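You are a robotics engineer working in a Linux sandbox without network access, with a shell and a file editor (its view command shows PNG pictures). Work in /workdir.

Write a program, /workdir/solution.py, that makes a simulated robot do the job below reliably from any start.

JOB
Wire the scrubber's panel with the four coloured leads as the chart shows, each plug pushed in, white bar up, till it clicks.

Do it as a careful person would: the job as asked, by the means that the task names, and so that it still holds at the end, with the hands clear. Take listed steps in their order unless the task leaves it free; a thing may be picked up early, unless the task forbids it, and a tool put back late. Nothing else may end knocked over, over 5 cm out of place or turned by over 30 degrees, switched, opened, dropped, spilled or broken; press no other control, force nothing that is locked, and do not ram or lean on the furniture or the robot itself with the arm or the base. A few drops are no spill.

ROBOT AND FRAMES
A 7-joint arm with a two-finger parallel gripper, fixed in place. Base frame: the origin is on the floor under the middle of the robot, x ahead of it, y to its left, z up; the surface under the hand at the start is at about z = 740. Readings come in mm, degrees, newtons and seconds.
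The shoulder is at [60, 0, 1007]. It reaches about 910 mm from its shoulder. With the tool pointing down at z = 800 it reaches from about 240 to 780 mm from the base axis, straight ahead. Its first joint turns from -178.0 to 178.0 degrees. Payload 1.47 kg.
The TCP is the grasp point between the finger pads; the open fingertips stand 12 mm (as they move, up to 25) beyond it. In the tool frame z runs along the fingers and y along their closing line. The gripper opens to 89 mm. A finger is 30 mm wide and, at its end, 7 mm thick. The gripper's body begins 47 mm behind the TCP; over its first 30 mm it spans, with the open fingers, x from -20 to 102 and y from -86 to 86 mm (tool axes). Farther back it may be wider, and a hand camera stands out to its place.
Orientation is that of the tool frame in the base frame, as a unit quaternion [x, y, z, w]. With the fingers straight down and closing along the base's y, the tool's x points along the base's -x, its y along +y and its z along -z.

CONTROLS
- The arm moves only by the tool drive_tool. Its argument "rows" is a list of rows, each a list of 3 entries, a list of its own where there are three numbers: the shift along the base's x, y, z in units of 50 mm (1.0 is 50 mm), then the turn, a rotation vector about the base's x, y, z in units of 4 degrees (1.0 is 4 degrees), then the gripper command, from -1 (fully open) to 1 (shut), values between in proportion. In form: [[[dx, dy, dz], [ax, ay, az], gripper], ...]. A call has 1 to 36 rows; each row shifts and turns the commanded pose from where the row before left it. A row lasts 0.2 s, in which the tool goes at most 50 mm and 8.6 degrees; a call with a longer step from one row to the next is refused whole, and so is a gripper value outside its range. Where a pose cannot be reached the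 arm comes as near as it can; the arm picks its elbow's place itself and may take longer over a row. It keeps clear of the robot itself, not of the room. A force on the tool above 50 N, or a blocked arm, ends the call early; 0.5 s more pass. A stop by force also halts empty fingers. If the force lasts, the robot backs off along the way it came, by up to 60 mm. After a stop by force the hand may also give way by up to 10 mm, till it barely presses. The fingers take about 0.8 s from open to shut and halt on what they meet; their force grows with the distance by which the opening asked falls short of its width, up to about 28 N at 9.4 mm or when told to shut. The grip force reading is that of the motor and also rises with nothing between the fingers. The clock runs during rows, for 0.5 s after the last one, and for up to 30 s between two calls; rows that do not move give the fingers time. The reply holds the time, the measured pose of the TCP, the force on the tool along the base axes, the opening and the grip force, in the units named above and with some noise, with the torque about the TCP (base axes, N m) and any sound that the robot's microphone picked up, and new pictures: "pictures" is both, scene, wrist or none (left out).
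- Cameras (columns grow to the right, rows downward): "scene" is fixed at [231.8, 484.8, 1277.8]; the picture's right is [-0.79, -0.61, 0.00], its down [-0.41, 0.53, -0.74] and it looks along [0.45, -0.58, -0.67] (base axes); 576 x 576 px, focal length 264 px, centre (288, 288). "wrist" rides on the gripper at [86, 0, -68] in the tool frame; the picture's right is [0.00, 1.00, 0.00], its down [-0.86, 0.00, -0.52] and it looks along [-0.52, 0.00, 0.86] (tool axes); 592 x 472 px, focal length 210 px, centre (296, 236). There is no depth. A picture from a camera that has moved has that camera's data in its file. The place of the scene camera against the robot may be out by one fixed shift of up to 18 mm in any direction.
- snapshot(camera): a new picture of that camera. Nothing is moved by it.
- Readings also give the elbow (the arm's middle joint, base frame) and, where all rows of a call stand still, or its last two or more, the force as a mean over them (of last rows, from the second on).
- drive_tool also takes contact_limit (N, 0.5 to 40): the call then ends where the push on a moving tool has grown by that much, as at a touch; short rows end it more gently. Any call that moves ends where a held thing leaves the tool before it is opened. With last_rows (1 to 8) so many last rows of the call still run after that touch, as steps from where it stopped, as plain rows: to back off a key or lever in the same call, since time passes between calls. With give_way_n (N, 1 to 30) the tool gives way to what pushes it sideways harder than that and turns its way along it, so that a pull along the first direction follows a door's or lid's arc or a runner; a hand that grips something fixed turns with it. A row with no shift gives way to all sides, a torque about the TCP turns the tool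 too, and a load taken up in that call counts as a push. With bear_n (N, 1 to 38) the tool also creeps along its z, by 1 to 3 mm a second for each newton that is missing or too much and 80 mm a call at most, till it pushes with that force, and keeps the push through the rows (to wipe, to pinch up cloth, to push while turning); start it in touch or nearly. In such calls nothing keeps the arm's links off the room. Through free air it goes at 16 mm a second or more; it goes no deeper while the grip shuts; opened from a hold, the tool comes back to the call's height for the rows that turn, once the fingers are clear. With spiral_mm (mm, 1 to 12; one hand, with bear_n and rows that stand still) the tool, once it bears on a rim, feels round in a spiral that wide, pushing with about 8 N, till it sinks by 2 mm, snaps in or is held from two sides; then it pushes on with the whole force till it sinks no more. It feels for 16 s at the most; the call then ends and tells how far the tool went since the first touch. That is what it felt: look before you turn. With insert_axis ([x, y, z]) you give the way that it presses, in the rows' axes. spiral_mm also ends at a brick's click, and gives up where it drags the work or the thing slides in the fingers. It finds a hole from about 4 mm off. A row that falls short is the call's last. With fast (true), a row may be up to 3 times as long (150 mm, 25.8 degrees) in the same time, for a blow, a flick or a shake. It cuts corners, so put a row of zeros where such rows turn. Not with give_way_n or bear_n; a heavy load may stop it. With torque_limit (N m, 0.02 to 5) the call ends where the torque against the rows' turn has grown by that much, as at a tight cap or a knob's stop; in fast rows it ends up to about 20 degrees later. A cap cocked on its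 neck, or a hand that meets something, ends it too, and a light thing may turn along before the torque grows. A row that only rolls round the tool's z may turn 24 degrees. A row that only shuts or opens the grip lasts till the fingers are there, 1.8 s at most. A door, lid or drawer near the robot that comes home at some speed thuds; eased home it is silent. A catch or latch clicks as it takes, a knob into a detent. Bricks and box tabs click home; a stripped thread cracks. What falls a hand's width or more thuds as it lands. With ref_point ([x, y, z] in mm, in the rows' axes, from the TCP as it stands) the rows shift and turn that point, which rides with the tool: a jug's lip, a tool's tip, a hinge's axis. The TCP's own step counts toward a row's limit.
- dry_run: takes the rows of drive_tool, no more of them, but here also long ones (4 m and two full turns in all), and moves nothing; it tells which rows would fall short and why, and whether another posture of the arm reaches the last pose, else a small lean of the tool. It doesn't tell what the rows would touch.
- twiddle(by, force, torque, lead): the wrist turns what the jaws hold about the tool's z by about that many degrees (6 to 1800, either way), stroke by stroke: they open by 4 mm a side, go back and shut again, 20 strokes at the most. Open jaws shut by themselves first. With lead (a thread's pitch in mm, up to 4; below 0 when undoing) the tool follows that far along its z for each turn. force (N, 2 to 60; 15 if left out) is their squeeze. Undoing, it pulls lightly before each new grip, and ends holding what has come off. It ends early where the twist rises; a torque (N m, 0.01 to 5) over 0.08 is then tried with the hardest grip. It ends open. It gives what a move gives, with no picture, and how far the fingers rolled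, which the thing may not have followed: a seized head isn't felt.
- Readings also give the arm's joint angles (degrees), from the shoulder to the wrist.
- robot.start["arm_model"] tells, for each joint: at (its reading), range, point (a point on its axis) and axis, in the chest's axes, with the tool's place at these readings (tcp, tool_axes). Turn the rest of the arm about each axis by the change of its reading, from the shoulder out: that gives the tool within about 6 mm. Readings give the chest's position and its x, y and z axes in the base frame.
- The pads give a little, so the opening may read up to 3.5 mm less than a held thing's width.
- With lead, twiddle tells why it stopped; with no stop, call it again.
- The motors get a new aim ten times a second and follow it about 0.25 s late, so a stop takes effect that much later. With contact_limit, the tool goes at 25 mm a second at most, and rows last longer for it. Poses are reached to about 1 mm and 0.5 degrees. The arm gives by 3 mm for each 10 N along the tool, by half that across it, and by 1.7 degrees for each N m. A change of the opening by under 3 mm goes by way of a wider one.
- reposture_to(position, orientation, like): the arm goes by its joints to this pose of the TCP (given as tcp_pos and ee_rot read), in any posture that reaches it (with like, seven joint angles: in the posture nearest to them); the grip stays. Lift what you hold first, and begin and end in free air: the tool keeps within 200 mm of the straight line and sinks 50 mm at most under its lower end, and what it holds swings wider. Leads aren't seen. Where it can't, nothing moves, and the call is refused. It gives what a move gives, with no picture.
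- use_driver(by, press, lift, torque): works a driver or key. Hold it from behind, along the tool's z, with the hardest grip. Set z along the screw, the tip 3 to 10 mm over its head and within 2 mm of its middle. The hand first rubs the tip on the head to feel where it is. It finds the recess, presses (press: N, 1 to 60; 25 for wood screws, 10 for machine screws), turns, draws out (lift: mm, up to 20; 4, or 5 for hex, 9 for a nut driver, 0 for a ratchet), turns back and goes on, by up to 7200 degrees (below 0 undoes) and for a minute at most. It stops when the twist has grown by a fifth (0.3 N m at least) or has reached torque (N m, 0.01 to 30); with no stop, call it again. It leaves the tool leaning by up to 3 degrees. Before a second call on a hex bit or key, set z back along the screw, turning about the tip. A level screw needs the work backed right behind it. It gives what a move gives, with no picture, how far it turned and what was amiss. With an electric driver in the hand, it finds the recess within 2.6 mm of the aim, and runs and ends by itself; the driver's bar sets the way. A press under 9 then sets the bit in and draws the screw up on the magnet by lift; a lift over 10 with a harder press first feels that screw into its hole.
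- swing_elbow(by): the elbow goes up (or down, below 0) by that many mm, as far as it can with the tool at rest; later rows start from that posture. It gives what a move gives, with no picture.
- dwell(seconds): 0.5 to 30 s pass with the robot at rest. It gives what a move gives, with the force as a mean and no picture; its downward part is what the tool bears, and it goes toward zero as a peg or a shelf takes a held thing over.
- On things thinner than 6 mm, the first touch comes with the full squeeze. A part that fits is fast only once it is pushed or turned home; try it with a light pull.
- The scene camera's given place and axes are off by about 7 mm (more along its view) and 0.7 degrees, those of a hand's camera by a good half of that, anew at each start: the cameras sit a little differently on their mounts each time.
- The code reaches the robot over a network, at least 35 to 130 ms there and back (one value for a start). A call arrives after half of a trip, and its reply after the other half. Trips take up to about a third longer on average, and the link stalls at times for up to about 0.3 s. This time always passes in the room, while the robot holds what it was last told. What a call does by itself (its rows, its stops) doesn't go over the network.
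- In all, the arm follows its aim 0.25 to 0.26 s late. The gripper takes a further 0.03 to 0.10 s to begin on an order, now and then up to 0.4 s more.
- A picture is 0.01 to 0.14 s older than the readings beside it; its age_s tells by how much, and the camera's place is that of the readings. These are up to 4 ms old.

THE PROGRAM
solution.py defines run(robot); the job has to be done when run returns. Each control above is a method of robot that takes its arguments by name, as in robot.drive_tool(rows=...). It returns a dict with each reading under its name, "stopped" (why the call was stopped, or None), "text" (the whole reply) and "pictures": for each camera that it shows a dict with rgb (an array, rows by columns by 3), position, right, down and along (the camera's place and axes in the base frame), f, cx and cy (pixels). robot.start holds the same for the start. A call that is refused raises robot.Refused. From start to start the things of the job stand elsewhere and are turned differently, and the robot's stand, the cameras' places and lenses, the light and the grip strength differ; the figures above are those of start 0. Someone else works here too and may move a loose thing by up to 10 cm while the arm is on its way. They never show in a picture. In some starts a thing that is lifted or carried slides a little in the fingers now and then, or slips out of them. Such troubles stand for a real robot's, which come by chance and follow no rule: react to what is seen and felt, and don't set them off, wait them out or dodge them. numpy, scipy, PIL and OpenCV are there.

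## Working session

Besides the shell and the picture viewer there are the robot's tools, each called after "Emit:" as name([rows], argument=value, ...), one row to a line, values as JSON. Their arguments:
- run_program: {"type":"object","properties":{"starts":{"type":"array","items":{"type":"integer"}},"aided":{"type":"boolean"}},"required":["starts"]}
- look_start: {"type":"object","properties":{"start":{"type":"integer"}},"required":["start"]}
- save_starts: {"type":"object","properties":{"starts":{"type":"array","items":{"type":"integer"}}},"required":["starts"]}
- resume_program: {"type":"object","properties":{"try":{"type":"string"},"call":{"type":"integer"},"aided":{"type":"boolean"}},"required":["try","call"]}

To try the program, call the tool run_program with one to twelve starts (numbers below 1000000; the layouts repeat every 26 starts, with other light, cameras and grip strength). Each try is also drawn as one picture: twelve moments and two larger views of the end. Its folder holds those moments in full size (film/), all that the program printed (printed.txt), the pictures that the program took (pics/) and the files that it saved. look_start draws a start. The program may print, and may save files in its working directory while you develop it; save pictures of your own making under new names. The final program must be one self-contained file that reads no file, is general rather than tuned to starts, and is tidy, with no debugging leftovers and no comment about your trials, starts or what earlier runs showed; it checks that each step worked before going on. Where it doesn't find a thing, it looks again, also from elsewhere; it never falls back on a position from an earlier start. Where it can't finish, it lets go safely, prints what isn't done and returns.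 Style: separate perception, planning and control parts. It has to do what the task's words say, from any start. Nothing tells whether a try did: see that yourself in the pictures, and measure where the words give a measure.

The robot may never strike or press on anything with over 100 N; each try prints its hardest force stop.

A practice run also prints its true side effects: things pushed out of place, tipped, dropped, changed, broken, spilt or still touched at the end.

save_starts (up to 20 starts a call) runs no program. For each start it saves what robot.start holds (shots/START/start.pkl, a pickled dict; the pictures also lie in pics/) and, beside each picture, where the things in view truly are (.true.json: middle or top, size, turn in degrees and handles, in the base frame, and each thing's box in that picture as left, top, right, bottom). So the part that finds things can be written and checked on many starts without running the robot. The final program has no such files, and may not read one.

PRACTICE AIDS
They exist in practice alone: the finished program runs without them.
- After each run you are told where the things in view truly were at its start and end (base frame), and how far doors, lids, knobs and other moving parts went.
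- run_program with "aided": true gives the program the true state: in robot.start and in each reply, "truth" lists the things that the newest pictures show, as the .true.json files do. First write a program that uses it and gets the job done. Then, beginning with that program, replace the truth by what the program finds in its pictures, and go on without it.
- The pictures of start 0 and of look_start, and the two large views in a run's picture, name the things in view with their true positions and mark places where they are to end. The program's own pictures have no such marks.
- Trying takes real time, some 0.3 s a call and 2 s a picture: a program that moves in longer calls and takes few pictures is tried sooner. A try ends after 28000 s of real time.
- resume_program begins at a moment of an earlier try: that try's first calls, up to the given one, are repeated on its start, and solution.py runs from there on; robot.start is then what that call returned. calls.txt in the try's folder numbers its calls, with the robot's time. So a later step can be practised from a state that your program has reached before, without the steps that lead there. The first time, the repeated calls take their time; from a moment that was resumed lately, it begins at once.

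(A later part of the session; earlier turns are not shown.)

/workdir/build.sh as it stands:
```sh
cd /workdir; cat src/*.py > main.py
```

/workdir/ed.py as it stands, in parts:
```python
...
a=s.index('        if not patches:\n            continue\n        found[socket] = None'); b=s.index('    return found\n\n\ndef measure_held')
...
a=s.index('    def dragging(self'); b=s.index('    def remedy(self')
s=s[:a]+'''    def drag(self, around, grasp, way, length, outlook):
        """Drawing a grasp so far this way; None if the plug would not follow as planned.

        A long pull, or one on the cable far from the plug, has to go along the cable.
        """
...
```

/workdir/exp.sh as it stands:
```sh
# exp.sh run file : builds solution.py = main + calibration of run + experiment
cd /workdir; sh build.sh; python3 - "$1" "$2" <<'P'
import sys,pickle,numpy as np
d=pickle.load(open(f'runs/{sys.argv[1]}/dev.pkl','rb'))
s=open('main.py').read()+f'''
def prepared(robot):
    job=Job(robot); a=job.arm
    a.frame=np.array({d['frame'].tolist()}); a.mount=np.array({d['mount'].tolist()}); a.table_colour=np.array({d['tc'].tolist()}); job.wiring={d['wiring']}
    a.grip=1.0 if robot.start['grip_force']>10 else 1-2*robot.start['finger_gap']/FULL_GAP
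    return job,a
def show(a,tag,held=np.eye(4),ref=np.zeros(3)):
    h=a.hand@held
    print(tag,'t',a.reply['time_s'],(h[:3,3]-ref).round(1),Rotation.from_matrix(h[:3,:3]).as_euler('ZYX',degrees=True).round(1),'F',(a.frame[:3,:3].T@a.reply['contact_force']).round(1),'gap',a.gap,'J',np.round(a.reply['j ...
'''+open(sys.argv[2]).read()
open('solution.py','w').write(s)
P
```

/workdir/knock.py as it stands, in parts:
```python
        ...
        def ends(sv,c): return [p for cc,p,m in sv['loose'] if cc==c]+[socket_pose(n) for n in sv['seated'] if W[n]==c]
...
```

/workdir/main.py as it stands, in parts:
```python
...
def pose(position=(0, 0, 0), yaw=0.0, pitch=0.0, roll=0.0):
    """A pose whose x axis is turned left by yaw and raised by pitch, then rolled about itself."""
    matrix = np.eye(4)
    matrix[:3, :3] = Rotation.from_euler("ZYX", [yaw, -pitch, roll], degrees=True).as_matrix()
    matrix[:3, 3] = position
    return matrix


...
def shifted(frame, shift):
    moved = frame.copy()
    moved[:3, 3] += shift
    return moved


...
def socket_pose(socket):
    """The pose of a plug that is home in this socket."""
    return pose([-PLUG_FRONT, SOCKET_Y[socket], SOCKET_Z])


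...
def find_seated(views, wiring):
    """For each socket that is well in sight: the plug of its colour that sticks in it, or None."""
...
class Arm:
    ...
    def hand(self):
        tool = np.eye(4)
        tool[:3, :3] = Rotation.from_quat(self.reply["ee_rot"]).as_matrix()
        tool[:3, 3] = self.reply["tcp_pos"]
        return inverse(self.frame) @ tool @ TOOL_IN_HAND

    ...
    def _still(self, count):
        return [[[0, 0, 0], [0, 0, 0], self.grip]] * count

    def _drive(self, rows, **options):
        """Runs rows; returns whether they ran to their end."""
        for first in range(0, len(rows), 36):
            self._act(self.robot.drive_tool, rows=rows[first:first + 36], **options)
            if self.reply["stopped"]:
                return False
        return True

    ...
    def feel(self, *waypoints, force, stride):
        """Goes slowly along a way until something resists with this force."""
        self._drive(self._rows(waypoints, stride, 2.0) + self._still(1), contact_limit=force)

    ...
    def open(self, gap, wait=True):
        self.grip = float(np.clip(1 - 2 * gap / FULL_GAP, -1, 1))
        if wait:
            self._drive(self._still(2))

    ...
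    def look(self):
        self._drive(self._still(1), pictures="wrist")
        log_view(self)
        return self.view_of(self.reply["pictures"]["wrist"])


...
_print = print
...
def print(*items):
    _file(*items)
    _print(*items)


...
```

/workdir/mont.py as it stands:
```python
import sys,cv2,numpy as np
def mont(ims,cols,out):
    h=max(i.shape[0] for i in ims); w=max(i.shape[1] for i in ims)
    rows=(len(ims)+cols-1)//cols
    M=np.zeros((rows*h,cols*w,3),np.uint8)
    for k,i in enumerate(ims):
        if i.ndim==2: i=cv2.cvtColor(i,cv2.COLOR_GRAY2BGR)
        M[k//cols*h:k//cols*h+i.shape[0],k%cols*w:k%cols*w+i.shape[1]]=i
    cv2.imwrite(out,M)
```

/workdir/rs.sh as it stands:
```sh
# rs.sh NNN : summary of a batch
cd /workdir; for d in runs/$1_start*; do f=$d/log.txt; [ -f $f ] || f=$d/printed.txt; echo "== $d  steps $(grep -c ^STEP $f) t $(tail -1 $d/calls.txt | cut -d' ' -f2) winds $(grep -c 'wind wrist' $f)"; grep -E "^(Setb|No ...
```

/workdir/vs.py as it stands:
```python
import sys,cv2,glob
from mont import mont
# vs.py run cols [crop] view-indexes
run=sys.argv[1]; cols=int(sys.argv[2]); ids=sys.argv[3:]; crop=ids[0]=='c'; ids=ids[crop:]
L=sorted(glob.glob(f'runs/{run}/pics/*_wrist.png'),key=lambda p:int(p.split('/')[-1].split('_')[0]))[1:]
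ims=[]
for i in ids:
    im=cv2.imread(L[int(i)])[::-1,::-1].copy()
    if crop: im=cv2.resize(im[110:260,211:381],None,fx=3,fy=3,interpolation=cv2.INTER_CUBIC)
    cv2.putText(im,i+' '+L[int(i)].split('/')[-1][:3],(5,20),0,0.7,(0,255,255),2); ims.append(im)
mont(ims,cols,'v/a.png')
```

Emit:
run_program(starts=[57,118,80,100,91,103,102,107,89,46,49,68])

```text
start 57: the program ran to its end; ended at 866 s after 409 calls; force stops 0; side effects: none; picture: runs/029_start57/film.png
truly, at the start (base frame, mm): red lead middle [394.0, 291.0, 743.0]; red plug middle [415.0, 415.0, 748.0], turned -120.0 degrees; red plug middle [501.0, 357.0, 748.0], turned -119.0 degrees; blue lead middle [300.0, 437.0, 743.0]; blue plug middle [285.0, 562.0, 748.0], turned -107.0 degrees; blue plug middle [385.0, 531.0, 748.0], turned -103.0 degrees; yellow lead middle [543.0, 0.0, 742.0]; yellow plug middle [574.0, 123.0, 748.0], turned -127.0 degrees; yellow plug middle [655.0, 59.0, 748.0], turned -77.0 degrees; green lead middle [505.0, 117.0, 743.0]; green plug middle [498.0, 228.0, 748.0], turned 68.0 degrees; green plug middle [600.0, 213.0, 748.0], turned 61.0 degrees
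truly, at the end (base frame, mm): red lead middle [395.0, 411.0, 759.0]; red plug middle [369.0, 567.0, 780.0], turned -41.0 degrees; red plug middle [556.0, 380.0, 780.0], turned 120.0 degrees; blue lead middle [440.0, 349.0, 760.0]; blue plug middle [440.0, 496.0, 780.0], turned 133.0 degrees; blue plug middle [592.0, 344.0, 780.0], turned 114.0 degrees; yellow lead middle [550.0, 251.0, 761.0]; yellow plug middle [521.0, 414.0, 780.0], turned 105.0 degrees; yellow plug middle [709.0, 228.0, 780.0], turned -55.0 degrees; green lead middle [623.0, 167.0, 760.0]; green plug middle [627.0, 309.0, 780.0], turned -32.0 degrees; green plug middle [779.0, 157.0, 780.0], turned 133.0 degrees
All eight plugs are home.

start 118: the program ran to its end; ended at 605 s after 305 calls; force stops 0; side effects: none; picture: runs/029_start118/film.png
truly, at the start (base frame, mm): red lead middle [429.0, -158.0, 743.0]; red plug middle [538.0, -93.0, 748.0], turned -170.0 degrees; red plug middle [550.0, -196.0, 748.0], turned -169.0 degrees; blue lead middle [468.0, 188.0, 743.0]; blue plug middle [594.0, 191.0, 748.0], turned 157.0 degrees; blue plug middle [554.0, 95.0, 748.0], turned 162.0 degrees; yellow lead middle [315.0, -410.0, 743.0]; yellow plug middle [440.0, -391.0, 748.0], turned 138.0 degrees; yellow plug middle [412.0, -491.0, 748.0], turned 175.0 degrees; green lead middle [385.0, -321.0, 743.0]; green plug middle [488.0, -275.0, 748.0], turned 4.0 degrees; green plug middle [508.0, -377.0, 748.0], turned -32.0 degrees
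truly, at the end (base frame, mm): red lead middle [468.0, -44.0, 762.0]; red plug middle [562.0, 90.0, 780.0], turned 80.0 degrees; red plug middle [562.0, -175.0, 780.0], turned -36.0 degrees; blue lead middle [460.0, -128.0, 759.0]; blue plug middle [562.0, -10.0, 780.0], turned -81.0 degrees; blue plug middle [562.0, -225.0, 780.0], turned 15.0 degrees; yellow lead middle [466.0, -259.0, 764.0]; yellow plug middle [562.0, -125.0, 780.0], turned 94.0 degrees; green lead middle [459.0, -372.0, 759.0]; green plug middle [562.0, -275.0, 779.0], turned 11.0 degrees
All eight plugs are home.

start 80: the program ran to its end; ended at 829 s after 410 calls; force stops 0; side effects: none; picture: runs/029_start80/film.png
truly, at the start (base frame, mm): red lead middle [314.0, 355.0, 743.0]; red plug middle [314.0, 482.0, 748.0], turned -112.0 degrees; red plug middle [409.0, 439.0, 748.0], turned -114.0 degrees; blue lead middle [171.0, 505.0, 743.0]; blue plug middle [182.0, 631.0, 748.0], turned -119.0 degrees; blue plug middle [273.0, 580.0, 748.0], turned -115.0 degrees; yellow lead middle [550.0, 144.0, 743.0]; yellow plug middle [648.0, 225.0, 748.0], turned -170.0 degrees; yellow plug middle [675.0, 124.0, 748.0], turned -166.0 degrees; green lead middle [393.0, 348.0, 745.0]; green plug middle [495.0, 422.0, 748.0], turned -128.0 degrees; green plug middle [515.0, 320.0, 748.0], turned -30.0 degrees
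truly, at the end (base frame, mm): red lead middle [328.0, 475.0, 763.0]; red plug middle [299.0, 638.0, 780.0], turned -22.0 degrees; red plug middle [486.0, 450.0, 780.0], turned -169.0 degrees; blue lead middle [372.0, 417.0, 760.0]; blue plug middle [369.0, 567.0, 780.0], turned -33.0 degrees; blue plug middle [521.0, 415.0, 780.0], turned 123.0 degrees; yellow lead middle [478.0, 325.0, 760.0]; yellow plug middle [451.0, 486.0, 780.0], turned 18.0 degrees; yellow plug middle [638.0, 298.0, 780.0], turned -134.0 degrees; green lead middle [562.0, 229.0, 759.0]; green plug middle [556.0, 380.0, 780.0], turned 131.0 degrees; green plug middle [708.0, 228.0, 780.0], turned 129.0 degrees
All eight plugs are home.

start 100: the program ran to its end; ended at 638 s after 310 calls; force stops 0; side effects: none; picture: runs/029_start100/film.png
truly, at the start (base frame, mm): red lead middle [328.0, 281.0, 743.0]; red plug middle [323.0, 407.0, 748.0], turned -108.0 degrees; red plug middle [420.0, 368.0, 748.0], turned -110.0 degrees; blue lead middle [167.0, 442.0, 743.0]; blue plug middle [287.0, 482.0, 748.0], turned -133.0 degrees; yellow lead middle [547.0, 109.0, 743.0]; yellow plug middle [578.0, 231.0, 748.0], turned -134.0 degrees; yellow plug middle [660.0, 166.0, 748.0], turned -130.0 degrees; green lead middle [409.0, 182.0, 743.0]; green plug middle [450.0, 297.0, 748.0], turned -131.0 degrees; green plug middle [519.0, 241.0, 748.0], turned -135.0 degrees; wiring chart middle [695.0, 589.0, 910.0], turned -46.0 degrees
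truly, at the end (base frame, mm): red lead middle [291.0, 440.0, 763.0]; red plug middle [263.0, 602.0, 780.0], turned -46.0 degrees; red plug middle [450.0, 415.0, 780.0], turned 48.0 degrees; blue lead middle [337.0, 382.0, 760.0]; blue plug middle [334.0, 532.0, 780.0], turned -24.0 degrees; blue plug middle [486.0, 380.0, 780.0], turned -138.0 degrees; yellow lead middle [441.0, 289.0, 765.0]; yellow plug middle [415.0, 450.0, 780.0], turned 105.0 degrees; yellow plug middle [602.0, 263.0, 779.0], turned 37.0 degrees; green lead middle [523.0, 196.0, 759.0]; green plug middle [521.0, 344.0, 780.0], turned -42.0 degrees; green plug middle [673.0, 192.0, 780.0], turned 14.0 degrees
All eight plugs are home.

start 91: the program ran to its end; ended at 1028 s after 526 calls; force stops 0; side effects: none; picture: runs/029_start91/film.png
truly, at the start (base frame, mm): red lead middle [411.0, 180.0, 745.0]; red plug middle [433.0, 302.0, 748.0], turned -93.0 degrees; red plug middle [521.0, 246.0, 748.0], turned 66.0 degrees; blue lead middle [201.0, 336.0, 743.0]; blue plug middle [175.0, 460.0, 748.0], turned -101.0 degrees; blue plug middle [277.0, 437.0, 748.0], turned -98.0 degrees; yellow lead middle [691.0, 29.0, 743.0]; yellow plug middle [677.0, 155.0, 748.0], turned -113.0 degrees; yellow plug middle [776.0, 122.0, 748.0], turned -126.0 degrees; green lead middle [422.0, 175.0, 743.0]; green plug middle [494.0, 299.0, 748.0], turned 81.0 degrees; green plug middle [545.0, 166.0, 748.0], turned -161.0 degrees
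truly, at the end (base frame, mm): red lead middle [324.0, 408.0, 765.0]; red plug middle [299.0, 567.0, 780.0], turned -42.0 degrees; red plug middle [486.0, 380.0, 780.0], turned 148.0 degrees; blue lead middle [385.0, 338.0, 763.0]; blue plug middle [369.0, 496.0, 780.0], turned -22.0 degrees; blue plug middle [521.0, 342.0, 781.0], turned -153.0 degrees; yellow lead middle [473.0, 262.0, 759.0]; yellow plug middle [451.0, 415.0, 780.0], turned 92.0 degrees; yellow plug middle [637.0, 227.0, 781.0], turned -113.0 degrees; green lead middle [549.0, 204.0, 765.0]; green plug middle [556.0, 309.0, 780.0], turned -171.0 degrees; green plug middle [708.0, 157.0, 780.0], turned 137.0 degrees
All eight plugs are home.

start 103: the program ran to its end; ended at 584 s after 284 calls; force stops 0; side effects: none; picture: runs/029_start103/film.png
truly, at the start (base frame, mm): red lead middle [452.0, 287.0, 743.0]; red plug middle [522.0, 390.0, 748.0], turned -124.0 degrees; red plug middle [578.0, 302.0, 748.0], turned -136.0 degrees; blue lead middle [334.0, 407.0, 743.0]; blue plug middle [388.0, 521.0, 748.0], turned -140.0 degrees; blue plug middle [456.0, 442.0, 748.0], turned -135.0 degrees; yellow lead middle [472.0, 56.0, 742.0]; yellow plug middle [562.0, 139.0, 749.0], turned -162.0 degrees; yellow plug middle [599.0, 49.0, 748.0], turned -169.0 degrees; green lead middle [481.0, 179.0, 745.0]; green plug middle [498.0, 310.0, 749.0], turned -120.0 degrees; green plug middle [594.0, 236.0, 748.0], turned -115.0 degrees
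truly, at the end (base frame, mm): red lead middle [371.0, 435.0, 765.0]; red plug middle [334.0, 602.0, 780.0], turned -42.0 degrees; red plug middle [521.0, 415.0, 780.0], turned 122.0 degrees; blue lead middle [397.0, 399.0, 761.0]; blue plug middle [404.0, 532.0, 780.0], turned 79.0 degrees; blue plug middle [556.0, 379.0, 779.0], turned 45.0 degrees; yellow lead middle [510.0, 289.0, 768.0]; yellow plug middle [486.0, 450.0, 779.0], turned 37.0 degrees; yellow plug middle [673.0, 263.0, 781.0], turned -156.0 degrees; green lead middle [594.0, 195.0, 759.0]; green plug middle [592.0, 344.0, 780.0], turned -146.0 degrees; green plug middle [744.0, 192.0, 780.0], turned -29.0 degrees
All eight plugs are home.

start 102: the program ran to its end; ended at 607 s after 293 calls; force stops 0; side effects: none; picture: runs/029_start102/film.png
truly, at the start (base frame, mm): red lead middle [412.0, -18.0, 743.0]; red plug middle [537.0, -2.0, 748.0], turned 154.0 degrees; red plug middle [506.0, -102.0, 748.0], turned 166.0 degrees; blue lead middle [329.0, 42.0, 745.0]; blue plug middle [404.0, 143.0, 748.0], turned -131.0 degrees; blue plug middle [455.0, 52.0, 748.0], turned -149.0 degrees; yellow lead middle [334.0, -325.0, 745.0]; yellow plug middle [428.0, -241.0, 748.0], turned -59.0 degrees; yellow plug middle [459.0, -340.0, 748.0], turned -162.0 degrees; green lead middle [406.0, -330.0, 743.0]; green plug middle [515.0, -265.0, 748.0], turned -172.0 degrees; green plug middle [525.0, -369.0, 748.0], turned 152.0 degrees; wiring chart middle [858.0, -116.0, 910.0], turned -89.0 degrees
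truly, at the end (base frame, mm): red lead middle [468.0, 7.0, 759.0]; red plug middle [562.0, 140.0, 780.0], turned -59.0 degrees; red plug middle [562.0, -125.0, 780.0], turned 134.0 degrees; blue lead middle [458.0, -69.0, 762.0]; blue plug middle [562.0, 40.0, 780.0], turned 88.0 degrees; blue plug middle [562.0, -175.0, 780.0], turned 134.0 degrees; yellow lead middle [467.0, -207.0, 763.0]; yellow plug middle [562.0, -75.0, 780.0], turned 84.0 degrees; yellow plug middle [562.0, -340.0, 780.0], turned 63.0 degrees; green lead middle [458.0, -333.0, 758.0]; green plug middle [561.0, -225.0, 779.0], turned 14.0 degrees; green plug middle [562.0, -440.0, 780.0], turned 14.0 degrees
All eight plugs are home.

start 107: the program ran to its end; ended at 607 s after 283 calls; force stops 0; side effects: none; picture: runs/029_start107/film.png
truly, at the start (base frame, mm): red lead middle [322.0, 334.0, 743.0]; red plug middle [415.0, 421.0, 748.0], turned -158.0 degrees; red plug middle [448.0, 322.0, 748.0], turned -157.0 degrees; blue lead middle [232.0, 449.0, 743.0]; blue plug middle [290.0, 561.0, 748.0], turned -142.0 degrees; blue plug middle [355.0, 479.0, 748.0], turned -137.0 degrees; yellow lead middle [522.0, 184.0, 745.0]; yellow plug middle [612.0, 270.0, 748.0], turned -116.0 degrees; yellow plug middle [650.0, 173.0, 748.0], turned 74.0 degrees; green lead middle [420.0, 205.0, 743.0]; green plug middle [519.0, 283.0, 748.0], turned -165.0 degrees; green plug middle [544.0, 182.0, 748.0], turned -170.0 degrees
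truly, at the end (base frame, mm): red lead middle [397.0, 407.0, 759.0]; red plug middle [369.0, 567.0, 780.0], turned -80.0 degrees; red plug middle [557.0, 380.0, 780.0], turned -170.0 degrees; blue lead middle [443.0, 346.0, 759.0]; blue plug middle [440.0, 496.0, 780.0], turned 138.0 degrees; blue plug middle [592.0, 344.0, 780.0], turned 132.0 degrees; yellow lead middle [548.0, 254.0, 762.0]; yellow plug middle [521.0, 415.0, 780.0], turned 120.0 degrees; yellow plug middle [709.0, 228.0, 780.0], turned 138.0 degrees; green lead middle [629.0, 160.0, 759.0]; green plug middle [627.0, 309.0, 780.0], turned -32.0 degrees; green plug middle [779.0, 157.0, 780.0], turned 112.0 degrees
All eight plugs are home.

start 89: the program ran to its end; ended at 664 s after 335 calls; force stops 0; side effects: none; picture: runs/029_start89/film.png
truly, at the start (base frame, mm): red lead middle [427.0, -80.0, 743.0]; red plug middle [505.0, 19.0, 748.0], turned -151.0 degrees; red plug middle [554.0, -73.0, 748.0], turned -144.0 degrees; blue lead middle [314.0, 154.0, 743.0]; blue plug middle [436.0, 186.0, 748.0], turned 157.0 degrees; blue plug middle [418.0, 83.0, 748.0], turned -180.0 degrees; yellow lead middle [417.0, -388.0, 743.0]; yellow plug middle [537.0, -347.0, 748.0], turned 169.0 degrees; yellow plug middle [527.0, -450.0, 748.0], turned 173.0 degrees; green lead middle [327.0, -104.0, 744.0]; green plug middle [437.0, -42.0, 748.0], turned -176.0 degrees; green plug middle [445.0, -153.0, 748.0], turned -175.0 degrees
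truly, at the end (base frame, mm): red lead middle [467.0, 56.0, 763.0]; red plug middle [562.0, 190.0, 780.0], turned -88.0 degrees; red plug middle [562.0, -75.0, 780.0], turned -170.0 degrees; blue lead middle [458.0, -18.0, 760.0]; blue plug middle [562.0, 90.0, 780.0], turned 0.0 degrees; blue plug middle [562.0, -125.0, 780.0], turned 86.0 degrees; yellow lead middle [466.0, -157.0, 763.0]; yellow plug middle [562.0, -25.0, 781.0], turned -177.0 degrees; yellow plug middle [562.0, -290.0, 780.0], turned -1.0 degrees; green lead middle [458.0, -282.0, 759.0]; green plug middle [562.0, -175.0, 780.0], turned -52.0 degrees; green plug middle [562.0, -390.0, 780.0], turned 91.0 degrees
Setback with a red plug: the fingers did not close squarely on the plug's cable alone
All eight plugs are home.

start 46: the program ran to its end; ended at 665 s after 344 calls; force stops 0; side effects: none; picture: runs/029_start46/film.png
truly, at the start (base frame, mm): red lead middle [430.0, 316.0, 743.0]; red plug middle [471.0, 436.0, 748.0], turned -130.0 degrees; red plug middle [547.0, 365.0, 748.0], turned -129.0 degrees; blue lead middle [267.0, 383.0, 743.0]; blue plug middle [250.0, 508.0, 748.0], turned -106.0 degrees; blue plug middle [350.0, 480.0, 748.0], turned -101.0 degrees; yellow lead middle [726.0, 5.0, 743.0]; yellow plug middle [692.0, 127.0, 748.0], turned -104.0 degrees; yellow plug middle [795.0, 111.0, 748.0], turned -100.0 degrees; green lead middle [584.0, 159.0, 743.0]; green plug middle [603.0, 283.0, 748.0], turned -121.0 degrees; green plug middle [690.0, 227.0, 748.0], turned -125.0 degrees
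truly, at the end (base frame, mm): red lead middle [399.0, 405.0, 761.0]; red plug middle [556.0, 380.0, 780.0], turned 116.0 degrees; blue lead middle [443.0, 347.0, 759.0]; blue plug middle [592.0, 344.0, 780.0], turned -35.0 degrees; yellow lead middle [547.0, 254.0, 763.0]; yellow plug middle [521.0, 415.0, 780.0], turned 71.0 degrees; yellow plug middle [708.0, 228.0, 780.0], turned 89.0 degrees; green lead middle [629.0, 160.0, 759.0]; green plug middle [627.0, 309.0, 780.0], turned -1.0 degrees; green plug middle [779.0, 157.0, 780.0], turned 98.0 degrees
All eight plugs are home.

start 49: the program ran to its end; ended at 575 s after 281 calls; force stops 0; side effects: none; picture: runs/029_start49/film.png
truly, at the start (base frame, mm): red lead middle [310.0, 358.0, 743.0]; red plug middle [386.0, 459.0, 748.0], turned -147.0 degrees; red plug middle [436.0, 369.0, 748.0], turned -146.0 degrees; blue lead middle [239.0, 507.0, 743.0]; blue plug middle [287.0, 624.0, 748.0], turned -136.0 degrees; blue plug middle [359.0, 549.0, 748.0], turned -132.0 degrees; yellow lead middle [513.0, 123.0, 745.0]; yellow plug middle [525.0, 249.0, 748.0], turned -120.0 degrees; yellow plug middle [615.0, 197.0, 748.0], turned 129.0 degrees; green lead middle [493.0, 208.0, 743.0]; green plug middle [490.0, 334.0, 748.0], turned -113.0 degrees; green plug middle [586.0, 294.0, 748.0], turned -115.0 degrees
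truly, at the end (base frame, mm): red lead middle [362.0, 442.0, 759.0]; red plug middle [521.0, 415.0, 780.0], turned 101.0 degrees; blue lead middle [407.0, 383.0, 761.0]; blue plug middle [556.0, 380.0, 780.0], turned -149.0 degrees; yellow lead middle [513.0, 290.0, 760.0]; yellow plug middle [486.0, 450.0, 780.0], turned 135.0 degrees; yellow plug middle [673.0, 263.0, 780.0], turned 135.0 degrees; green lead middle [592.0, 198.0, 759.0]; green plug middle [592.0, 344.0, 780.0], turned 131.0 degrees; green plug middle [744.0, 192.0, 780.0], turned -32.0 degrees
All eight plugs are home.

start 68: the program ran to its end; ended at 665 s after 340 calls; force stops 0; side effects: none; picture: runs/029_start68/film.png
truly, at the start (base frame, mm): red lead middle [275.0, 291.0, 743.0]; red plug middle [345.0, 396.0, 748.0], turned -145.0 degrees; red plug middle [400.0, 308.0, 748.0], turned -143.0 degrees; blue lead middle [200.0, 420.0, 743.0]; blue plug middle [256.0, 533.0, 748.0], turned -141.0 degrees; blue plug middle [322.0, 452.0, 748.0], turned -136.0 degrees; yellow lead middle [524.0, 84.0, 743.0]; yellow plug middle [610.0, 177.0, 748.0], turned -162.0 degrees; yellow plug middle [651.0, 81.0, 748.0], turned -158.0 degrees; green lead middle [424.0, 240.0, 743.0]; green plug middle [524.0, 317.0, 748.0], turned 13.0 degrees; green plug middle [547.0, 216.0, 748.0], turned 13.0 degrees
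truly, at the end (base frame, mm): red lead middle [327.0, 405.0, 763.0]; red plug middle [299.0, 567.0, 780.0], turned -44.0 degrees; red plug middle [486.0, 380.0, 780.0], turned 4.0 degrees; blue lead middle [372.0, 347.0, 760.0]; blue plug middle [369.0, 496.0, 780.0], turned 40.0 degrees; blue plug middle [521.0, 344.0, 780.0], turned 168.0 degrees; yellow lead middle [477.0, 254.0, 763.0]; yellow plug middle [450.0, 415.0, 780.0], turned 91.0 degrees; yellow plug middle [638.0, 227.0, 780.0], turned -101.0 degrees; green lead middle [559.0, 160.0, 759.0]; green plug middle [557.0, 309.0, 780.0], turned -101.0 degrees; green plug middle [708.0, 157.0, 780.0], turned 84.0 degrees
All eight plugs are home.
```

```bash
cd /workdir && sh rs.sh 029 110; ls runs/029_start91/film | head -20; python -c "
import cv2; print(cv2.imread('runs/029_start91/film.png').shape)"
```

```text
== runs/029_start100  steps 9 t 638.0 winds 10
STEP drag green cable -> None side -1 gap 22.0 cost 5.0/18.0 hand [-175. -130.   25.] [-21.   0.   0.] to [-19
== runs/029_start102  steps 9 t 607.2 winds 7
STEP drag blue cable -> None side 1 gap 22.0 cost 3.0/16.1 hand [-182.  244.   25.] [54.  0.  0.] to [-203.  1
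== runs/029_start103  steps 9 t 584.0 winds 4
STEP lay yellow body -> None side 1 gap 36.0 cost 0.0/16.6 hand [-200. -194.   26.] [97.  0.  0.] to [ -95. -1
== runs/029_start107  steps 8 t 607.4 winds 3
== runs/029_start118  steps 9 t 604.7 winds 5
STEP drag green cable -> None side 1 gap 22.0 cost 6.5/16.7 hand [-183.  -90.   25.] [71.  0.  0.] to [-137. -
== runs/029_start46  steps 10 t 664.7 winds 5
STEP drag yellow body -> None side -1 gap 36.0 cost 0.0/15.4 hand [ -95. -192.   26.] [-60.   0.   0.] to [ -5
STEP lay red body -> None side -1 gap 31.0 cost 16.0/21.1 hand [-31. 144.  34.] [-49. -14.  15.] to [-81. 290.
== runs/029_start49  steps 8 t 575.0 winds 3
== runs/029_start57  steps 14 t 865.6 winds 4
STEP lay yellow body -> None side 1 gap 36.0 cost 0.0/18.1 hand [-155. -194.   26.] [110.   0.   0.] to [-156.
STEP drag yellow body -> None side 1 gap 36.0 cost 0.0/18.5 hand [-158. -195.   26.] [111.   0.   0.] to [-174
STEP lay yellow body -> None side 1 gap 36.0 cost 0.0/18.1 hand [-175. -153.   26.] [113.   0.   0.] to [-156.
STEP lay yellow body -> None side 1 gap 36.0 cost 0.0/19.4 hand [-159. -195.   26.] [110.   0.   0.] to [-155.
STEP drag green cable -> None side 1 gap 22.0 cost 5.0/21.9 hand [-117.  -31.   25.] [72.  0.  0.] to [-108. -
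STEP drag green cable -> None side 1 gap 22.0 cost 7.5/17.1 hand [-181. -130.   25.] [61.  0.  0.] to [-148. -
== runs/029_start68  steps 10 t 664.6 winds 13
STEP drag blue cable -> None side 1 gap 22.0 cost 6.4/19.2 hand [-167.  125.   25.] [43.  0.  0.] to [-173.   
STEP drag green cable -> None side 1 gap 22.0 cost 2.5/13.7 hand [-93. -64.  25.] [53.  0.  0.] to [ -98. -108
== runs/029_start80  steps 14 t 829.1 winds 8
STEP drag green cable -> None side 1 gap 22.0 cost 7.5/17.2 hand [-172. -125.   25.] [71.  0.  0.] to [-157. -
STEP lay red body -> None side 1 gap 36.0 cost 0.4/16.7 hand [-140.   91.   26.] [61.  0.  0.] to [-75. 259.  
STEP drag green cable -> None side 1 gap 22.0 cost 7.0/17.0 hand [-170. -109.   25.] [82.  0.  0.] to [-114. -
STEP drag red cable -> None side 1 gap 22.0 cost 2.8/20.7 hand [-58. 237.  25.] [55.  0.  0.] to [-133.  243. 
STEP lay red body -> None side 1 gap 36.0 cost 0.0/16.4 hand [-112.  272.   26.] [56.  0.  0.] to [-75. 289.  
STEP lay red body -> None side 1 gap 36.0 cost 0.0/16.4 hand [-67. 286.  26.] [51.  0.  0.] to [-75. 289.  27.
== runs/029_start89  steps 11 t 664.0 winds 6
STEP drag red cable -> None side -1 gap 22.0 cost 12.5/21.7 hand [-186.  167.   35.] [-82.   0.   0.] to [-227
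Setback with a red plug: the fingers did not close squarely on the plug's cable alone
STEP drag red cable -> None side -1 gap 22.0 cost 5.6/20.3 hand [-122.  113.   25.] [-25.   0.   0.] to [-141.
STEP lay yellow body -> None side -1 gap 36.0 cost 3.2/12.6 hand [-186. -187.   30.] [-85.   0.   8.] to [ -75
== runs/029_start91  steps 18 t 1028.3 winds 17
STEP drag green body -> None side 1 gap 36.0 cost 3.0/14.9 hand [-62. -37.  26.] [-16.   0.   0.] to [-50.   6
STEP drag blue cable -> None side 1 gap 22.0 cost 2.5/14.0 hand [-144.  222.   25.] [77.  0.  0.] to [-162.  1
STEP drag yellow cable -> None side -1 gap 22.0 cost 6.0/25.9 hand [-165.  -88.   25.] [-49.   0.   0.] to [-1
STEP drag red cable -> None side -1 gap 22.0 cost 10.5/22.1 hand [-143.  165.   25.] [-99.   0.   0.] to [-132
STEP press blue boot -> 4 side 1 gap 13.0 cost 0.4/0.4 hand [-53. -25.  65.] [ 0. -4.  0.] to [-43. -25.  65.]
STEP drag red cable -> None side -1 gap 22.0 cost 10.0/20.7 hand [-180.  201.   25.] [-109.    0.    0.] to [-
STEP drag red cable -> None side -1 gap 22.0 cost 3.0/16.8 hand [-138.  164.   25.] [-30.   0.   0.] to [-139.
STEP press yellow boot -> 6 side 1 gap 13.0 cost 0.4/0.9 hand [ -52. -190.   65.] [ 0. -4.  0.] to [ -43. -190
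STEP press blue boot -> 4 side -1 gap 13.0 cost 1.0/5.0 hand [-54. -25.  66.] [  0. -10.   0.] to [-45. -25.  
STEP press yellow boot -> 6 side 1 gap 13.0 cost 1.0/5.5 hand [ -54. -190.   66.] [  0. -10.   0.] to [ -45. -
00_0s.png
01_24s.png
02_62s.png
03_113s.png
04_161s.png
05_212s.png
06_335s.png
07_429s.png
08_537s.png
09_663s.png
10_910s.png
11_1028s.png
(1000, 1280, 3)
```

```bash
cd /workdir && cat > ends.py <<'E'
# ends.py NNN [starts] : the last survey of each try, flattened onto the plane of the plugs
import sys,glob,cv2,numpy as np
from mont import mont
ims=[]
for d in sorted(glob.glob(f'runs/{sys.argv[1]}_start*')):
    n=d.split('start')[1]
    if sys.argv[2:] and n not in sys.argv[2:]: continue
    im=cv2.imread(d+'/film.png')
    ims.append(im); print(d,im.shape)
cv2.imwrite('v/a.png',ims[0])
E
python ends.py 029 91
```

```text
runs/029_start91 (1000, 1280, 3)
```

View /workdir/v/a.png

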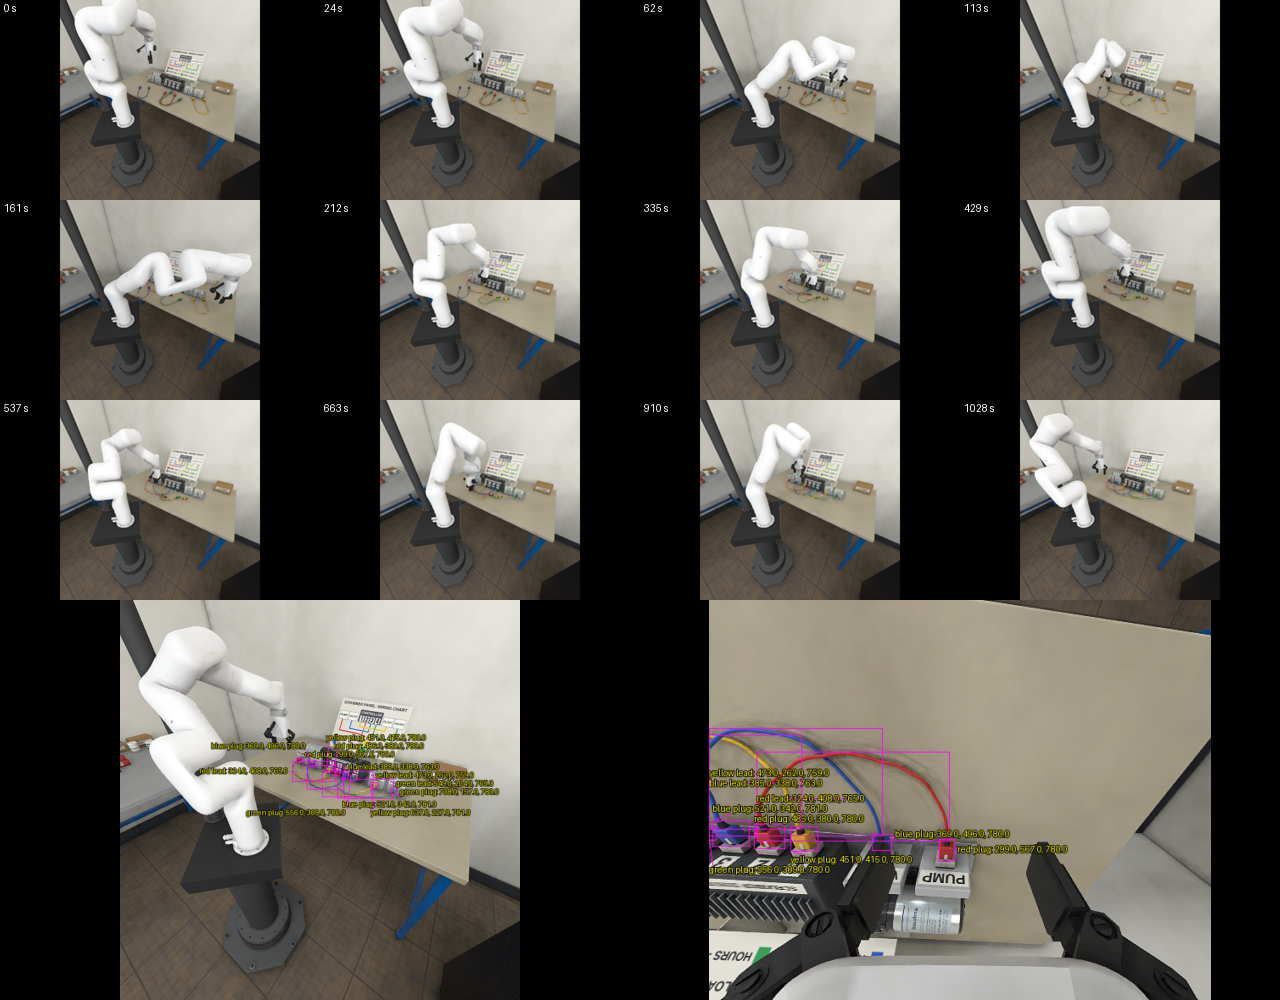

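```bash
cd /workdir && grep -E "socket|SURVEY|STEP|pressed|pushed|heard (snap|pop)" runs/029_start91/log.txt | tail -62 | cut -c1-130; N=$(grep SURVEY runs/029_start91/log.txt | tail -1 | awk '{print $4}'); python vs.py 029_start91 2 $((N+1)) $((N+2))
```

```text
      t 731.6  heard snap stop stopped in row 4: it sank and bears again, or is held from two sides; the commanded pose i [0.9, -0
   pushed [-0.8 -0.3  0.5] snap 1 [-112, -70, 105, 86, 69, 77, 122]
      socket 1 [-0.6  0.1 -0.3] 0.8 match 0.9 2
      socket 2 [-1.2 -0.3 -0.1] 0.1 match 0.85 2
      socket 4 [-4.  -2.1 -0.1] 0.5 match 0.87 2
      socket 5 [-2.4  0.1  0.3] -0.9 match 0.88 1
      socket 6 [-1.4 -0.   0.6] -1.0 match 0.86 1
SURVEY 11 views 72 to 74 t 743.0 seated [0, 1, 2, 4, 5, 6, 7] home [0, 1, 2, 5, 6, 7]
STEP press blue boot -> 4 side 1 gap 13.0 cost 0.4/0.4 hand [-53. -25.  65.] [ 0. -4.  0.] to [-43. -25.  65.] t 743.0
   pressed short by 0.9 [-81, -92, 83, 108, 92, 96, 127]
      socket 1 [-0.6 -0.  -0.2] 0.6 match 0.9 2
      socket 2 [-1.3 -0.4 -0.2] 0.4 match 0.86 2
      socket 4 [-3.4 -2.5 -0.7] 2.3 match 0.85 2
      socket 5 [-1.5 -0.   0.4] -1.0 match 0.9 2
      socket 6 [-1.3  0.1  0.5] -0.8 match 0.87 1
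SURVEY 12 views 75 to 77 t 770.6 seated [0, 1, 2, 4, 5, 6, 7] home [0, 1, 2, 4, 5, 6, 7]
STEP drag red cable -> None side -1 gap 22.0 cost 10.0/20.7 hand [-180.  201.   25.] [-109.    0.    0.] to [-154.  302.   26.] t 
      socket 2 [-2.7 -0.1  0.3] -1.1 match 0.82 1
SURVEY 13 views 78 to 80 t 825.5 seated [0, 1, 2, 4, 5, 6, 7] home [0, 1, 2, 4, 5, 6, 7]
STEP drag red cable -> None side -1 gap 22.0 cost 3.0/16.8 hand [-138.  164.   25.] [-30.   0.   0.] to [-139.  239.   26.] t 825.
      socket 0 [-0.9  0.   0. ] -0.3 match 0.88 2
      socket 1 [-1.  -0.3  0.1] -0.0 match 0.89 2
      socket 2 [-1.2  0.1  0.4] -1.3 match 0.88 1
      socket 4 [-3.9 -1.7  0.4] -1.6 match 0.86 2
      socket 5 [-1.3 -0.1  0.3] -0.5 match 0.9 2
SURVEY 14 views 81 to 83 t 857.0 seated [0, 1, 2, 4, 5, 6, 7] home [0, 1, 2, 4, 5, 6, 7]
STEP insert red body -> 3 side -1 gap 36.0 cost 0.0/0.0 hand [-98. 212.  26.] [-24.   0.   0.] to [-39.  25.  57.] t 857.0
      t 900.3  heard snap stop stopped in row 4: it sank and bears again, or is held from two sides; the commanded pose i [-1.2, -
   pushed [-0.8  0.   1.2] snap 1 [-2, 44, 52, 103, -41, 54, -158]
      socket 0 [-0.6 -0.2 -0.2] 0.4 match 0.88 2
      socket 1 [ 0.2 -0.1 -0.9] 2.6 match 0.89 1
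      socket 2 [-1.5 -0.3  0.3] -1.0 match 0.86 2
      socket 3 [-1.2 -0.2  0.6] -0.9 match 0.9 2
      socket 4 [-3.1 -1.9  0. ] -0.2 match 0.87 2
      socket 5 [-1.3 -0.   0.1] -0.3 match 0.91 2
      socket 6 [-3.6  1.6  1.2] -4.4 match 0.79 2
      socket 7 [-1.  -0.   0.1] 0.1 match 0.92 1
SURVEY 15 views 86 to 90 t 918.1 seated [0, 1, 2, 3, 4, 5, 6, 7] home [0, 1, 2, 3, 5, 7]
STEP press yellow boot -> 6 side 1 gap 13.0 cost 0.4/0.9 hand [ -52. -190.   65.] [ 0. -4.  0.] to [ -43. -190.   65.] t 918.1
   pressed short by -0.1 [10, 34, 10, 100, -6, 44, 159]
STEP press blue boot -> 4 side -1 gap 13.0 cost 1.0/5.0 hand [-54. -25.  66.] [  0. -10.   0.] to [-45. -25.  66.] t 946.0
   pressed short by 0.9 [-7, 31, 45, 118, -35, 34, -166]
      socket 0 [-0.9 -0.4 -0.2] 0.6 match 0.87 2
      socket 1 [-0.  -0.2 -0.9] 2.6 match 0.89 1
      socket 2 [-1.6 -0.3  0.3] -0.9 match 0.87 2
      socket 3 [-1.4 -0.1  0.4] -0.6 match 0.9 2
      socket 4 [-2.7 -2.2  1.5] -4.5 match 0.85 2
      socket 5 [-1.7 -0.   0.2] -0.3 match 0.91 2
      socket 6 [-2.9  0.7  1.4] -4.7 match 0.82 2
      socket 7 [-1.5  0.1  0. ] 0.3 match 0.92 1
SURVEY 16 views 91 to 95 t 985.7 seated [0, 1, 2, 3, 4, 5, 6, 7] home [0, 1, 2, 3, 4, 5, 7]
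STEP press yellow boot -> 6 side 1 gap 13.0 cost 1.0/5.5 hand [ -54. -190.   66.] [  0. -10.   0.] to [ -45. -190.   66.] t 985.7
   pressed short by -0.2 [17, 30, 3, 107, 4, 35, 151]
      socket 0 [-0.5 -0.2 -0.2] 0.6 match 0.88 2
      socket 1 [ 0.1 -0.1 -0.8] 2.4 match 0.9 1
      socket 2 [-1.4 -0.3  0.4] -1.2 match 0.87 2
      socket 3 [-1.2 -0.1  0.5] -0.8 match 0.9 2
      socket 4 [-2.5 -2.1  1.6] -4.9 match 0.86 2
      socket 5 [-1.4  0.   0.2] -0.7 match 0.91 2
      socket 6 [-1.5  0.1  0.8] -2.4 match 0.85 1
      socket 7 [-1.6  0.3  0.2] -0.3 match 0.9 2
SURVEY 17 views 96 to 100 t 1028.3 seated [0, 1, 2, 3, 4, 5, 6, 7] home [0, 1, 2, 3, 4, 5, 6, 7]
```

View /workdir/v/a.png

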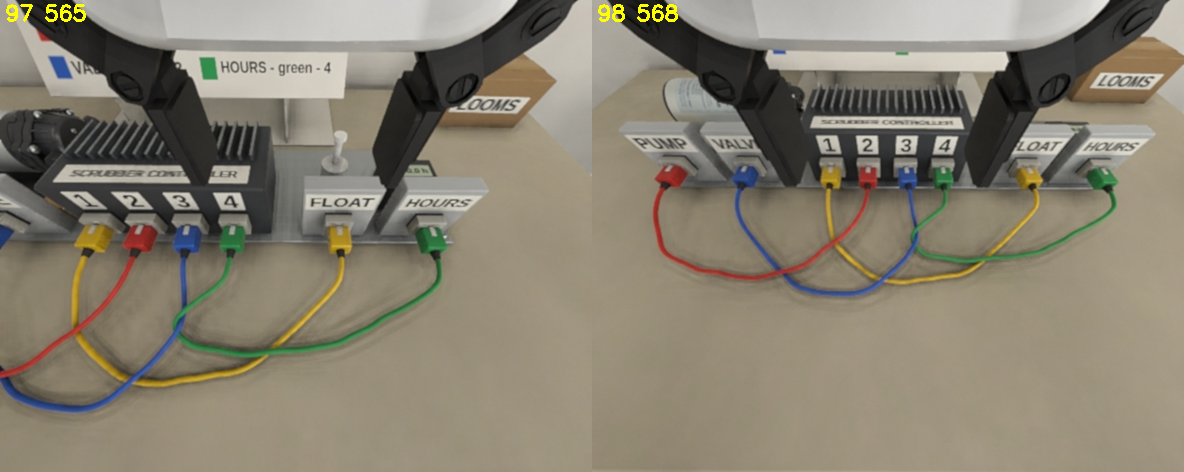

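```bash
cd /workdir && grep -E "socket 4|SURVEY|STEP|pushed|heard (snap|pop)" runs/029_start91/log.txt | head -52 | cut -c1-120; grep -h "pressed short" runs/02[5-9]*/log.txt | awk '{print $4}' | sort -n | tr '\n' ' '
```

```text
SURVEY 0 views 6 to 11 t 65.5 seated [] home []
STEP insert red body -> 0 side -1 gap 36.0 cost 0.0/0.0 hand [-111.    7.   26.] [9. 0. 0.] to [-39. 290.  57.] t 65.5
      t 127.2  heard snap stop stopped in row 4: it sank and bears again, or is held from two sides; the commanded pose 
   pushed [-0.5 -0.5  1.1] snap 1 [28, 54, 54, 89, -48, 63, -130]
SURVEY 1 views 14 to 19 t 147.3 seated [0] home [0]
STEP insert yellow body -> 2 side 1 gap 36.0 cost 0.0/2.4 hand [ -42. -271.   26.] [27.  0.  0.] to [-39.  75.  57.] t 1
      t 209.1  heard snap stop stopped in row 4: it sank and bears again, or is held from two sides; the commanded pose 
   pushed [-0.8 -0.4  1.1] snap 1 [62, 32, -17, 104, 12, 47, 173]
SURVEY 2 views 22 to 27 t 235.4 seated [0, 2] home [0, 2]
STEP drag green body -> None side 1 gap 36.0 cost 3.0/14.9 hand [-62. -37.  26.] [-16.   0.   0.] to [-50.   6.  28.] t 
SURVEY 3 views 29 to 33 t 297.6 seated [0, 2] home [0, 2]
STEP insert blue body -> 4 side 1 gap 36.0 cost 0.0/5.6 hand [-125.  210.   26.] [33.  0.  0.] to [-39. -25.  57.] t 297
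      t 351.4  heard snap stop stopped in row 4: it sank and bears again, or is held from two sides; the commanded pose 
   pushed [-0.7 -0.1  0.4] snap 1 [33, 30, 3, 106, 0, 43, 170]
      socket 4 [-0.9  0.1 -0.1] 0.4 match 0.91 2
SURVEY 4 views 36 to 40 t 372.0 seated [0, 2, 4] home [0, 2, 4]
STEP insert green body -> 5 side 1 gap 31.0 cost 7.3/7.3 hand [-59.  10.  28.] [-11.  -8.  -0.] to [-43. -75.  59.] t 37
      t 416.4  heard snap stop stopped in row 4: it sank and bears again, or is held from two sides; the commanded pose 
   pushed [-0.1 -0.1  1. ] snap 1 [64, 34, -35, 109, 33, 39, 144]
      socket 4 [-3.3  0.3 -0.9] 2.7 match 0.92 2
SURVEY 5 views 43 to 47 t 435.0 seated [0, 2, 4, 5] home [0, 2, 4, 5]
STEP drag blue cable -> None side 1 gap 22.0 cost 2.5/14.0 hand [-144.  222.   25.] [77.  0.  0.] to [-162.  149.   26.]
      socket 4 [-3.   0.4 -1. ] 3.3 match 0.91 2
SURVEY 6 views 48 to 52 t 499.0 seated [0, 2, 4, 5] home [0, 2, 4, 5]
STEP insert blue body -> 1 side 1 gap 36.0 cost 0.0/0.0 hand [-140.  197.   26.] [53.  0.  0.] to [-39. 190.  57.] t 499
      t 536.5  heard snap stop stopped in row 4: it sank and bears again, or is held from two sides; the commanded pose 
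   pushed [-0.3 -0.4  0.9] snap 1 [93, 40, -40, 100, 32, 51, 173]
      socket 4 [-3.1  0.1 -0.9] 3.1 match 0.91 2
SURVEY 7 views 55 to 58 t 550.1 seated [0, 1, 2, 4, 5] home [0, 1, 2, 4, 5]
STEP insert green body -> 7 side 1 gap 36.0 cost 9.4/9.4 hand [-110. -132.   33.] [-35.  -8.   0.] to [ -43. -290.   64.
      t 586.2  heard snap stop stopped in row 4: it sank and bears again, or is held from two sides; the commanded pose 
   pushed [-0.5  0.4  0.5] snap 1 [42, 53, -44, 81, 47, 58, 122]
      socket 4 [-1.9 -0.9 -2.2] 6.9 match 0.89 1
SURVEY 8 views 61 to 63 t 597.5 seated [0, 1, 2, 4, 5, 7] home [0, 1, 2, 4, 5, 7]
STEP drag yellow cable -> None side -1 gap 22.0 cost 6.0/25.9 hand [-165.  -88.   25.] [-49.   0.   0.] to [-147.  -47. 
      socket 4 [-2.  -1.  -2.4] 7.5 match 0.89 1
SURVEY 9 views 64 to 66 t 644.7 seated [0, 1, 2, 4, 5, 7] home [0, 1, 2, 4, 5, 7]
STEP drag red cable -> None side -1 gap 22.0 cost 10.5/22.1 hand [-143.  165.   25.] [-99.   0.   0.] to [-132.  239.   
      socket 4 [-1.8 -1.1 -2.3] 7.1 match 0.88 1
SURVEY 10 views 67 to 69 t 683.1 seated [0, 1, 2, 4, 5, 7] home [0, 1, 2, 4, 5, 7]
STEP insert yellow body -> 6 side 1 gap 31.0 cost 1.9/6.1 hand [ -80. -142.   26.] [-48.   0.   0.] to [ -39. -190.   57
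      t 731.6  heard snap stop stopped in row 4: it sank and bears again, or is held from two sides; the commanded pose 
   pushed [-0.8 -0.3  0.5] snap 1 [-112, -70, 105, 86, 69, 77, 122]
      socket 4 [-4.  -2.1 -0.1] 0.5 match 0.87 2
SURVEY 11 views 72 to 74 t 743.0 seated [0, 1, 2, 4, 5, 6, 7] home [0, 1, 2, 5, 6, 7]
STEP press blue boot -> 4 side 1 gap 13.0 cost 0.4/0.4 hand [-53. -25.  65.] [ 0. -4.  0.] to [-43. -25.  65.] t 743.0
      socket 4 [-3.4 -2.5 -0.7] 2.3 match 0.85 2
SURVEY 12 views 75 to 77 t 770.6 seated [0, 1, 2, 4, 5, 6, 7] home [0, 1, 2, 4, 5, 6, 7]
STEP drag red cable -> None side -1 gap 22.0 cost 10.0/20.7 hand [-180.  201.   25.] [-109.    0.    0.] to [-154.  302.
SURVEY 13 views 78 to 80 t 825.5 seated [0, 1, 2, 4, 5, 6, 7] home [0, 1, 2, 4, 5, 6, 7]
STEP drag red cable -> None side -1 gap 22.0 cost 3.0/16.8 hand [-138.  164.   25.] [-30.   0.   0.] to [-139.  239.   2
      socket 4 [-3.9 -1.7  0.4] -1.6 match 0.86 2
-9.2 -6.8 -1.1 -1.0 -0.7 -0.7 -0.6 -0.2 -0.1 0.1 0.2 0.2 0.4 0.6 0.8 0.8 0.9 0.9 0.9 0.9 1.0 1.0 1.1 1.2 1.3 1.4 1.5 1.5 1.5 1.5 1.5 1.6 1.6 1.6 1.7 1.7 1.7 1.9 1.9 2.1 2.1 2.2 2.3 2.4 2.5 
```

```bash
cd /workdir && grep -E "STEP|pushed|heard snap|held|at \[" runs/029_start107/log.txt | head -7 | cut -c1-150; T=$(grep -m1 "heard snap" runs/029_start107/log.txt | awk '{print $2}'); grep -n -B1 -A2 " $T s" runs/029_start107/calls.txt; cat x5.py x4.py | head -50
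```

```text
STEP insert red body -> 0 side -1 gap 36.0 cost 0.0/0.0 hand [-90. 156.  26.] [-26.   0.   0.] to [-39. 290.  57.] t 56.2
   gap 22.1 23.0 held [  5.4   0.  -17.7] [4, 46, 52, 108, -47, 51, -119]
   at [-17.4  -0.1  -0.7] held [  4.9  -0.7 -18.2]
      t 111.5  heard snap stop stopped in row 4: it sank and bears again, or is held from two sides; the commanded pose i [-0.6, 0.2, -1.0]
   pushed [-1.  -0.1  0.5] snap 1 [28, 58, 53, 78, -48, 68, -140]
STEP insert blue body -> 4 side -1 gap 36.0 cost 0.0/0.0 hand [-91. 239.  26.] [-6.  0.  0.] to [-39. -25.  57.] t 131.6
   gap 22.2 23.1 held [  5.3   0.  -19.7] [12, 50, 55, 104, -50, 54, -130]
49-49 102.4 s drive_tool
50:50 111.5 s drive_tool
51-51 112.7 s drive_tool
52-52 114.3 s drive_tool
def run(robot):
    job,a=prepared(robot); show(a,'start')
    a._drive(a._still(1),pictures='wrist')
    for i in range(10):
        a._drive([[[0,0,0.05],[0,0,0],1]]+a._still(1),contact_limit=7,**({'pictures':'wrist'} if i%3==2 else {})); show(a,str(a.reply['stopped'])[:60])
def run(robot):
    job,a=prepared(robot)
    job.table.seated={s:Plug(job.wiring[s],socket_pose(s),1.0) for s in range(7)}
    job.survey(3)
    if job.table.loose:
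        plug=job.table.loose[0]; around=Surroundings(job.table,plug)
        g=[g for g in body_grasps(around) if g.proper][0]
        goal=pose([-385,-90,15],-170)@inverse(g.held)
        step=job.planner.step("lay",g,[shifted(g.hand,[0,0,15]),goal],0)
        g=job.take_hold(step); a.move(*step.path,stride=20,contact_limit=7); a.open(60); job.let_go(); a._drive(a._still(5),pictures='both')
        job.survey(3)
    print('MARK',a.reply['time_s'])
    step=job.planner.next_step(); log_step(step,a)
    g=job.take_hold(step); show(a,'held')
    for p in step.path:
        a.move(p,stride=20,contact_limit=7); a._drive(a._still(1),pictures='both'); show(a,'p')
    job.let_go(); a._drive(a._still(1),pictures='both')
    job.survey(1)
    for p in job.table.loose: print(describe(p))
    job.wire(); print(job.home)
```

```bash
cd /workdir && cat > x8.py <<'E'
def run(robot):
    job,a=prepared(robot); home=socket_pose(0); held=pose([4.9,-0.7,-18.2])
    def rep(tag):
        h=a.hand@held; F=a.frame[:3,:3].T@a.reply['contact_force']
        _print(tag,(h[:3,3]-home[:3,3]).round(1),'F',F.round(1),a.reply.get('heard') or '')
    def row(dx): return [[(a.frame[:3,0]*dx/50).tolist(),[0,0,0],a.grip]]
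    a._drive(a._still(3)); rep('start')
    def seen(tag):
        p=find_seated([a.look()],job.wiring).get(0)
    for out in (3,4,5,6.5):
        n=int(out/0.5) if out==3 else 1
        for i in range(1):
            a._drive(row(-out/4)*4+a._still(3)); rep('pull %.1f'%out)
        here=a.hand
        a.open(34); a._drive(a._still(4)); rep(' opened')
        a.open(0); a._drive(a._still(2)); rep(' closed')
        x0=a.hand[0,3]
        a.feel(shifted(a.hand,[9,0,0]),force=2,stride=0.3); rep(' touch2')
        a.feel(shifted(a.hand,[9,0,0]),force=14,stride=0.3); rep(' push14')
        a._drive(a._still(3)); rep(' rest')
E
sh exp.sh 029_start107 x8.py
```

```text
(no output)
```

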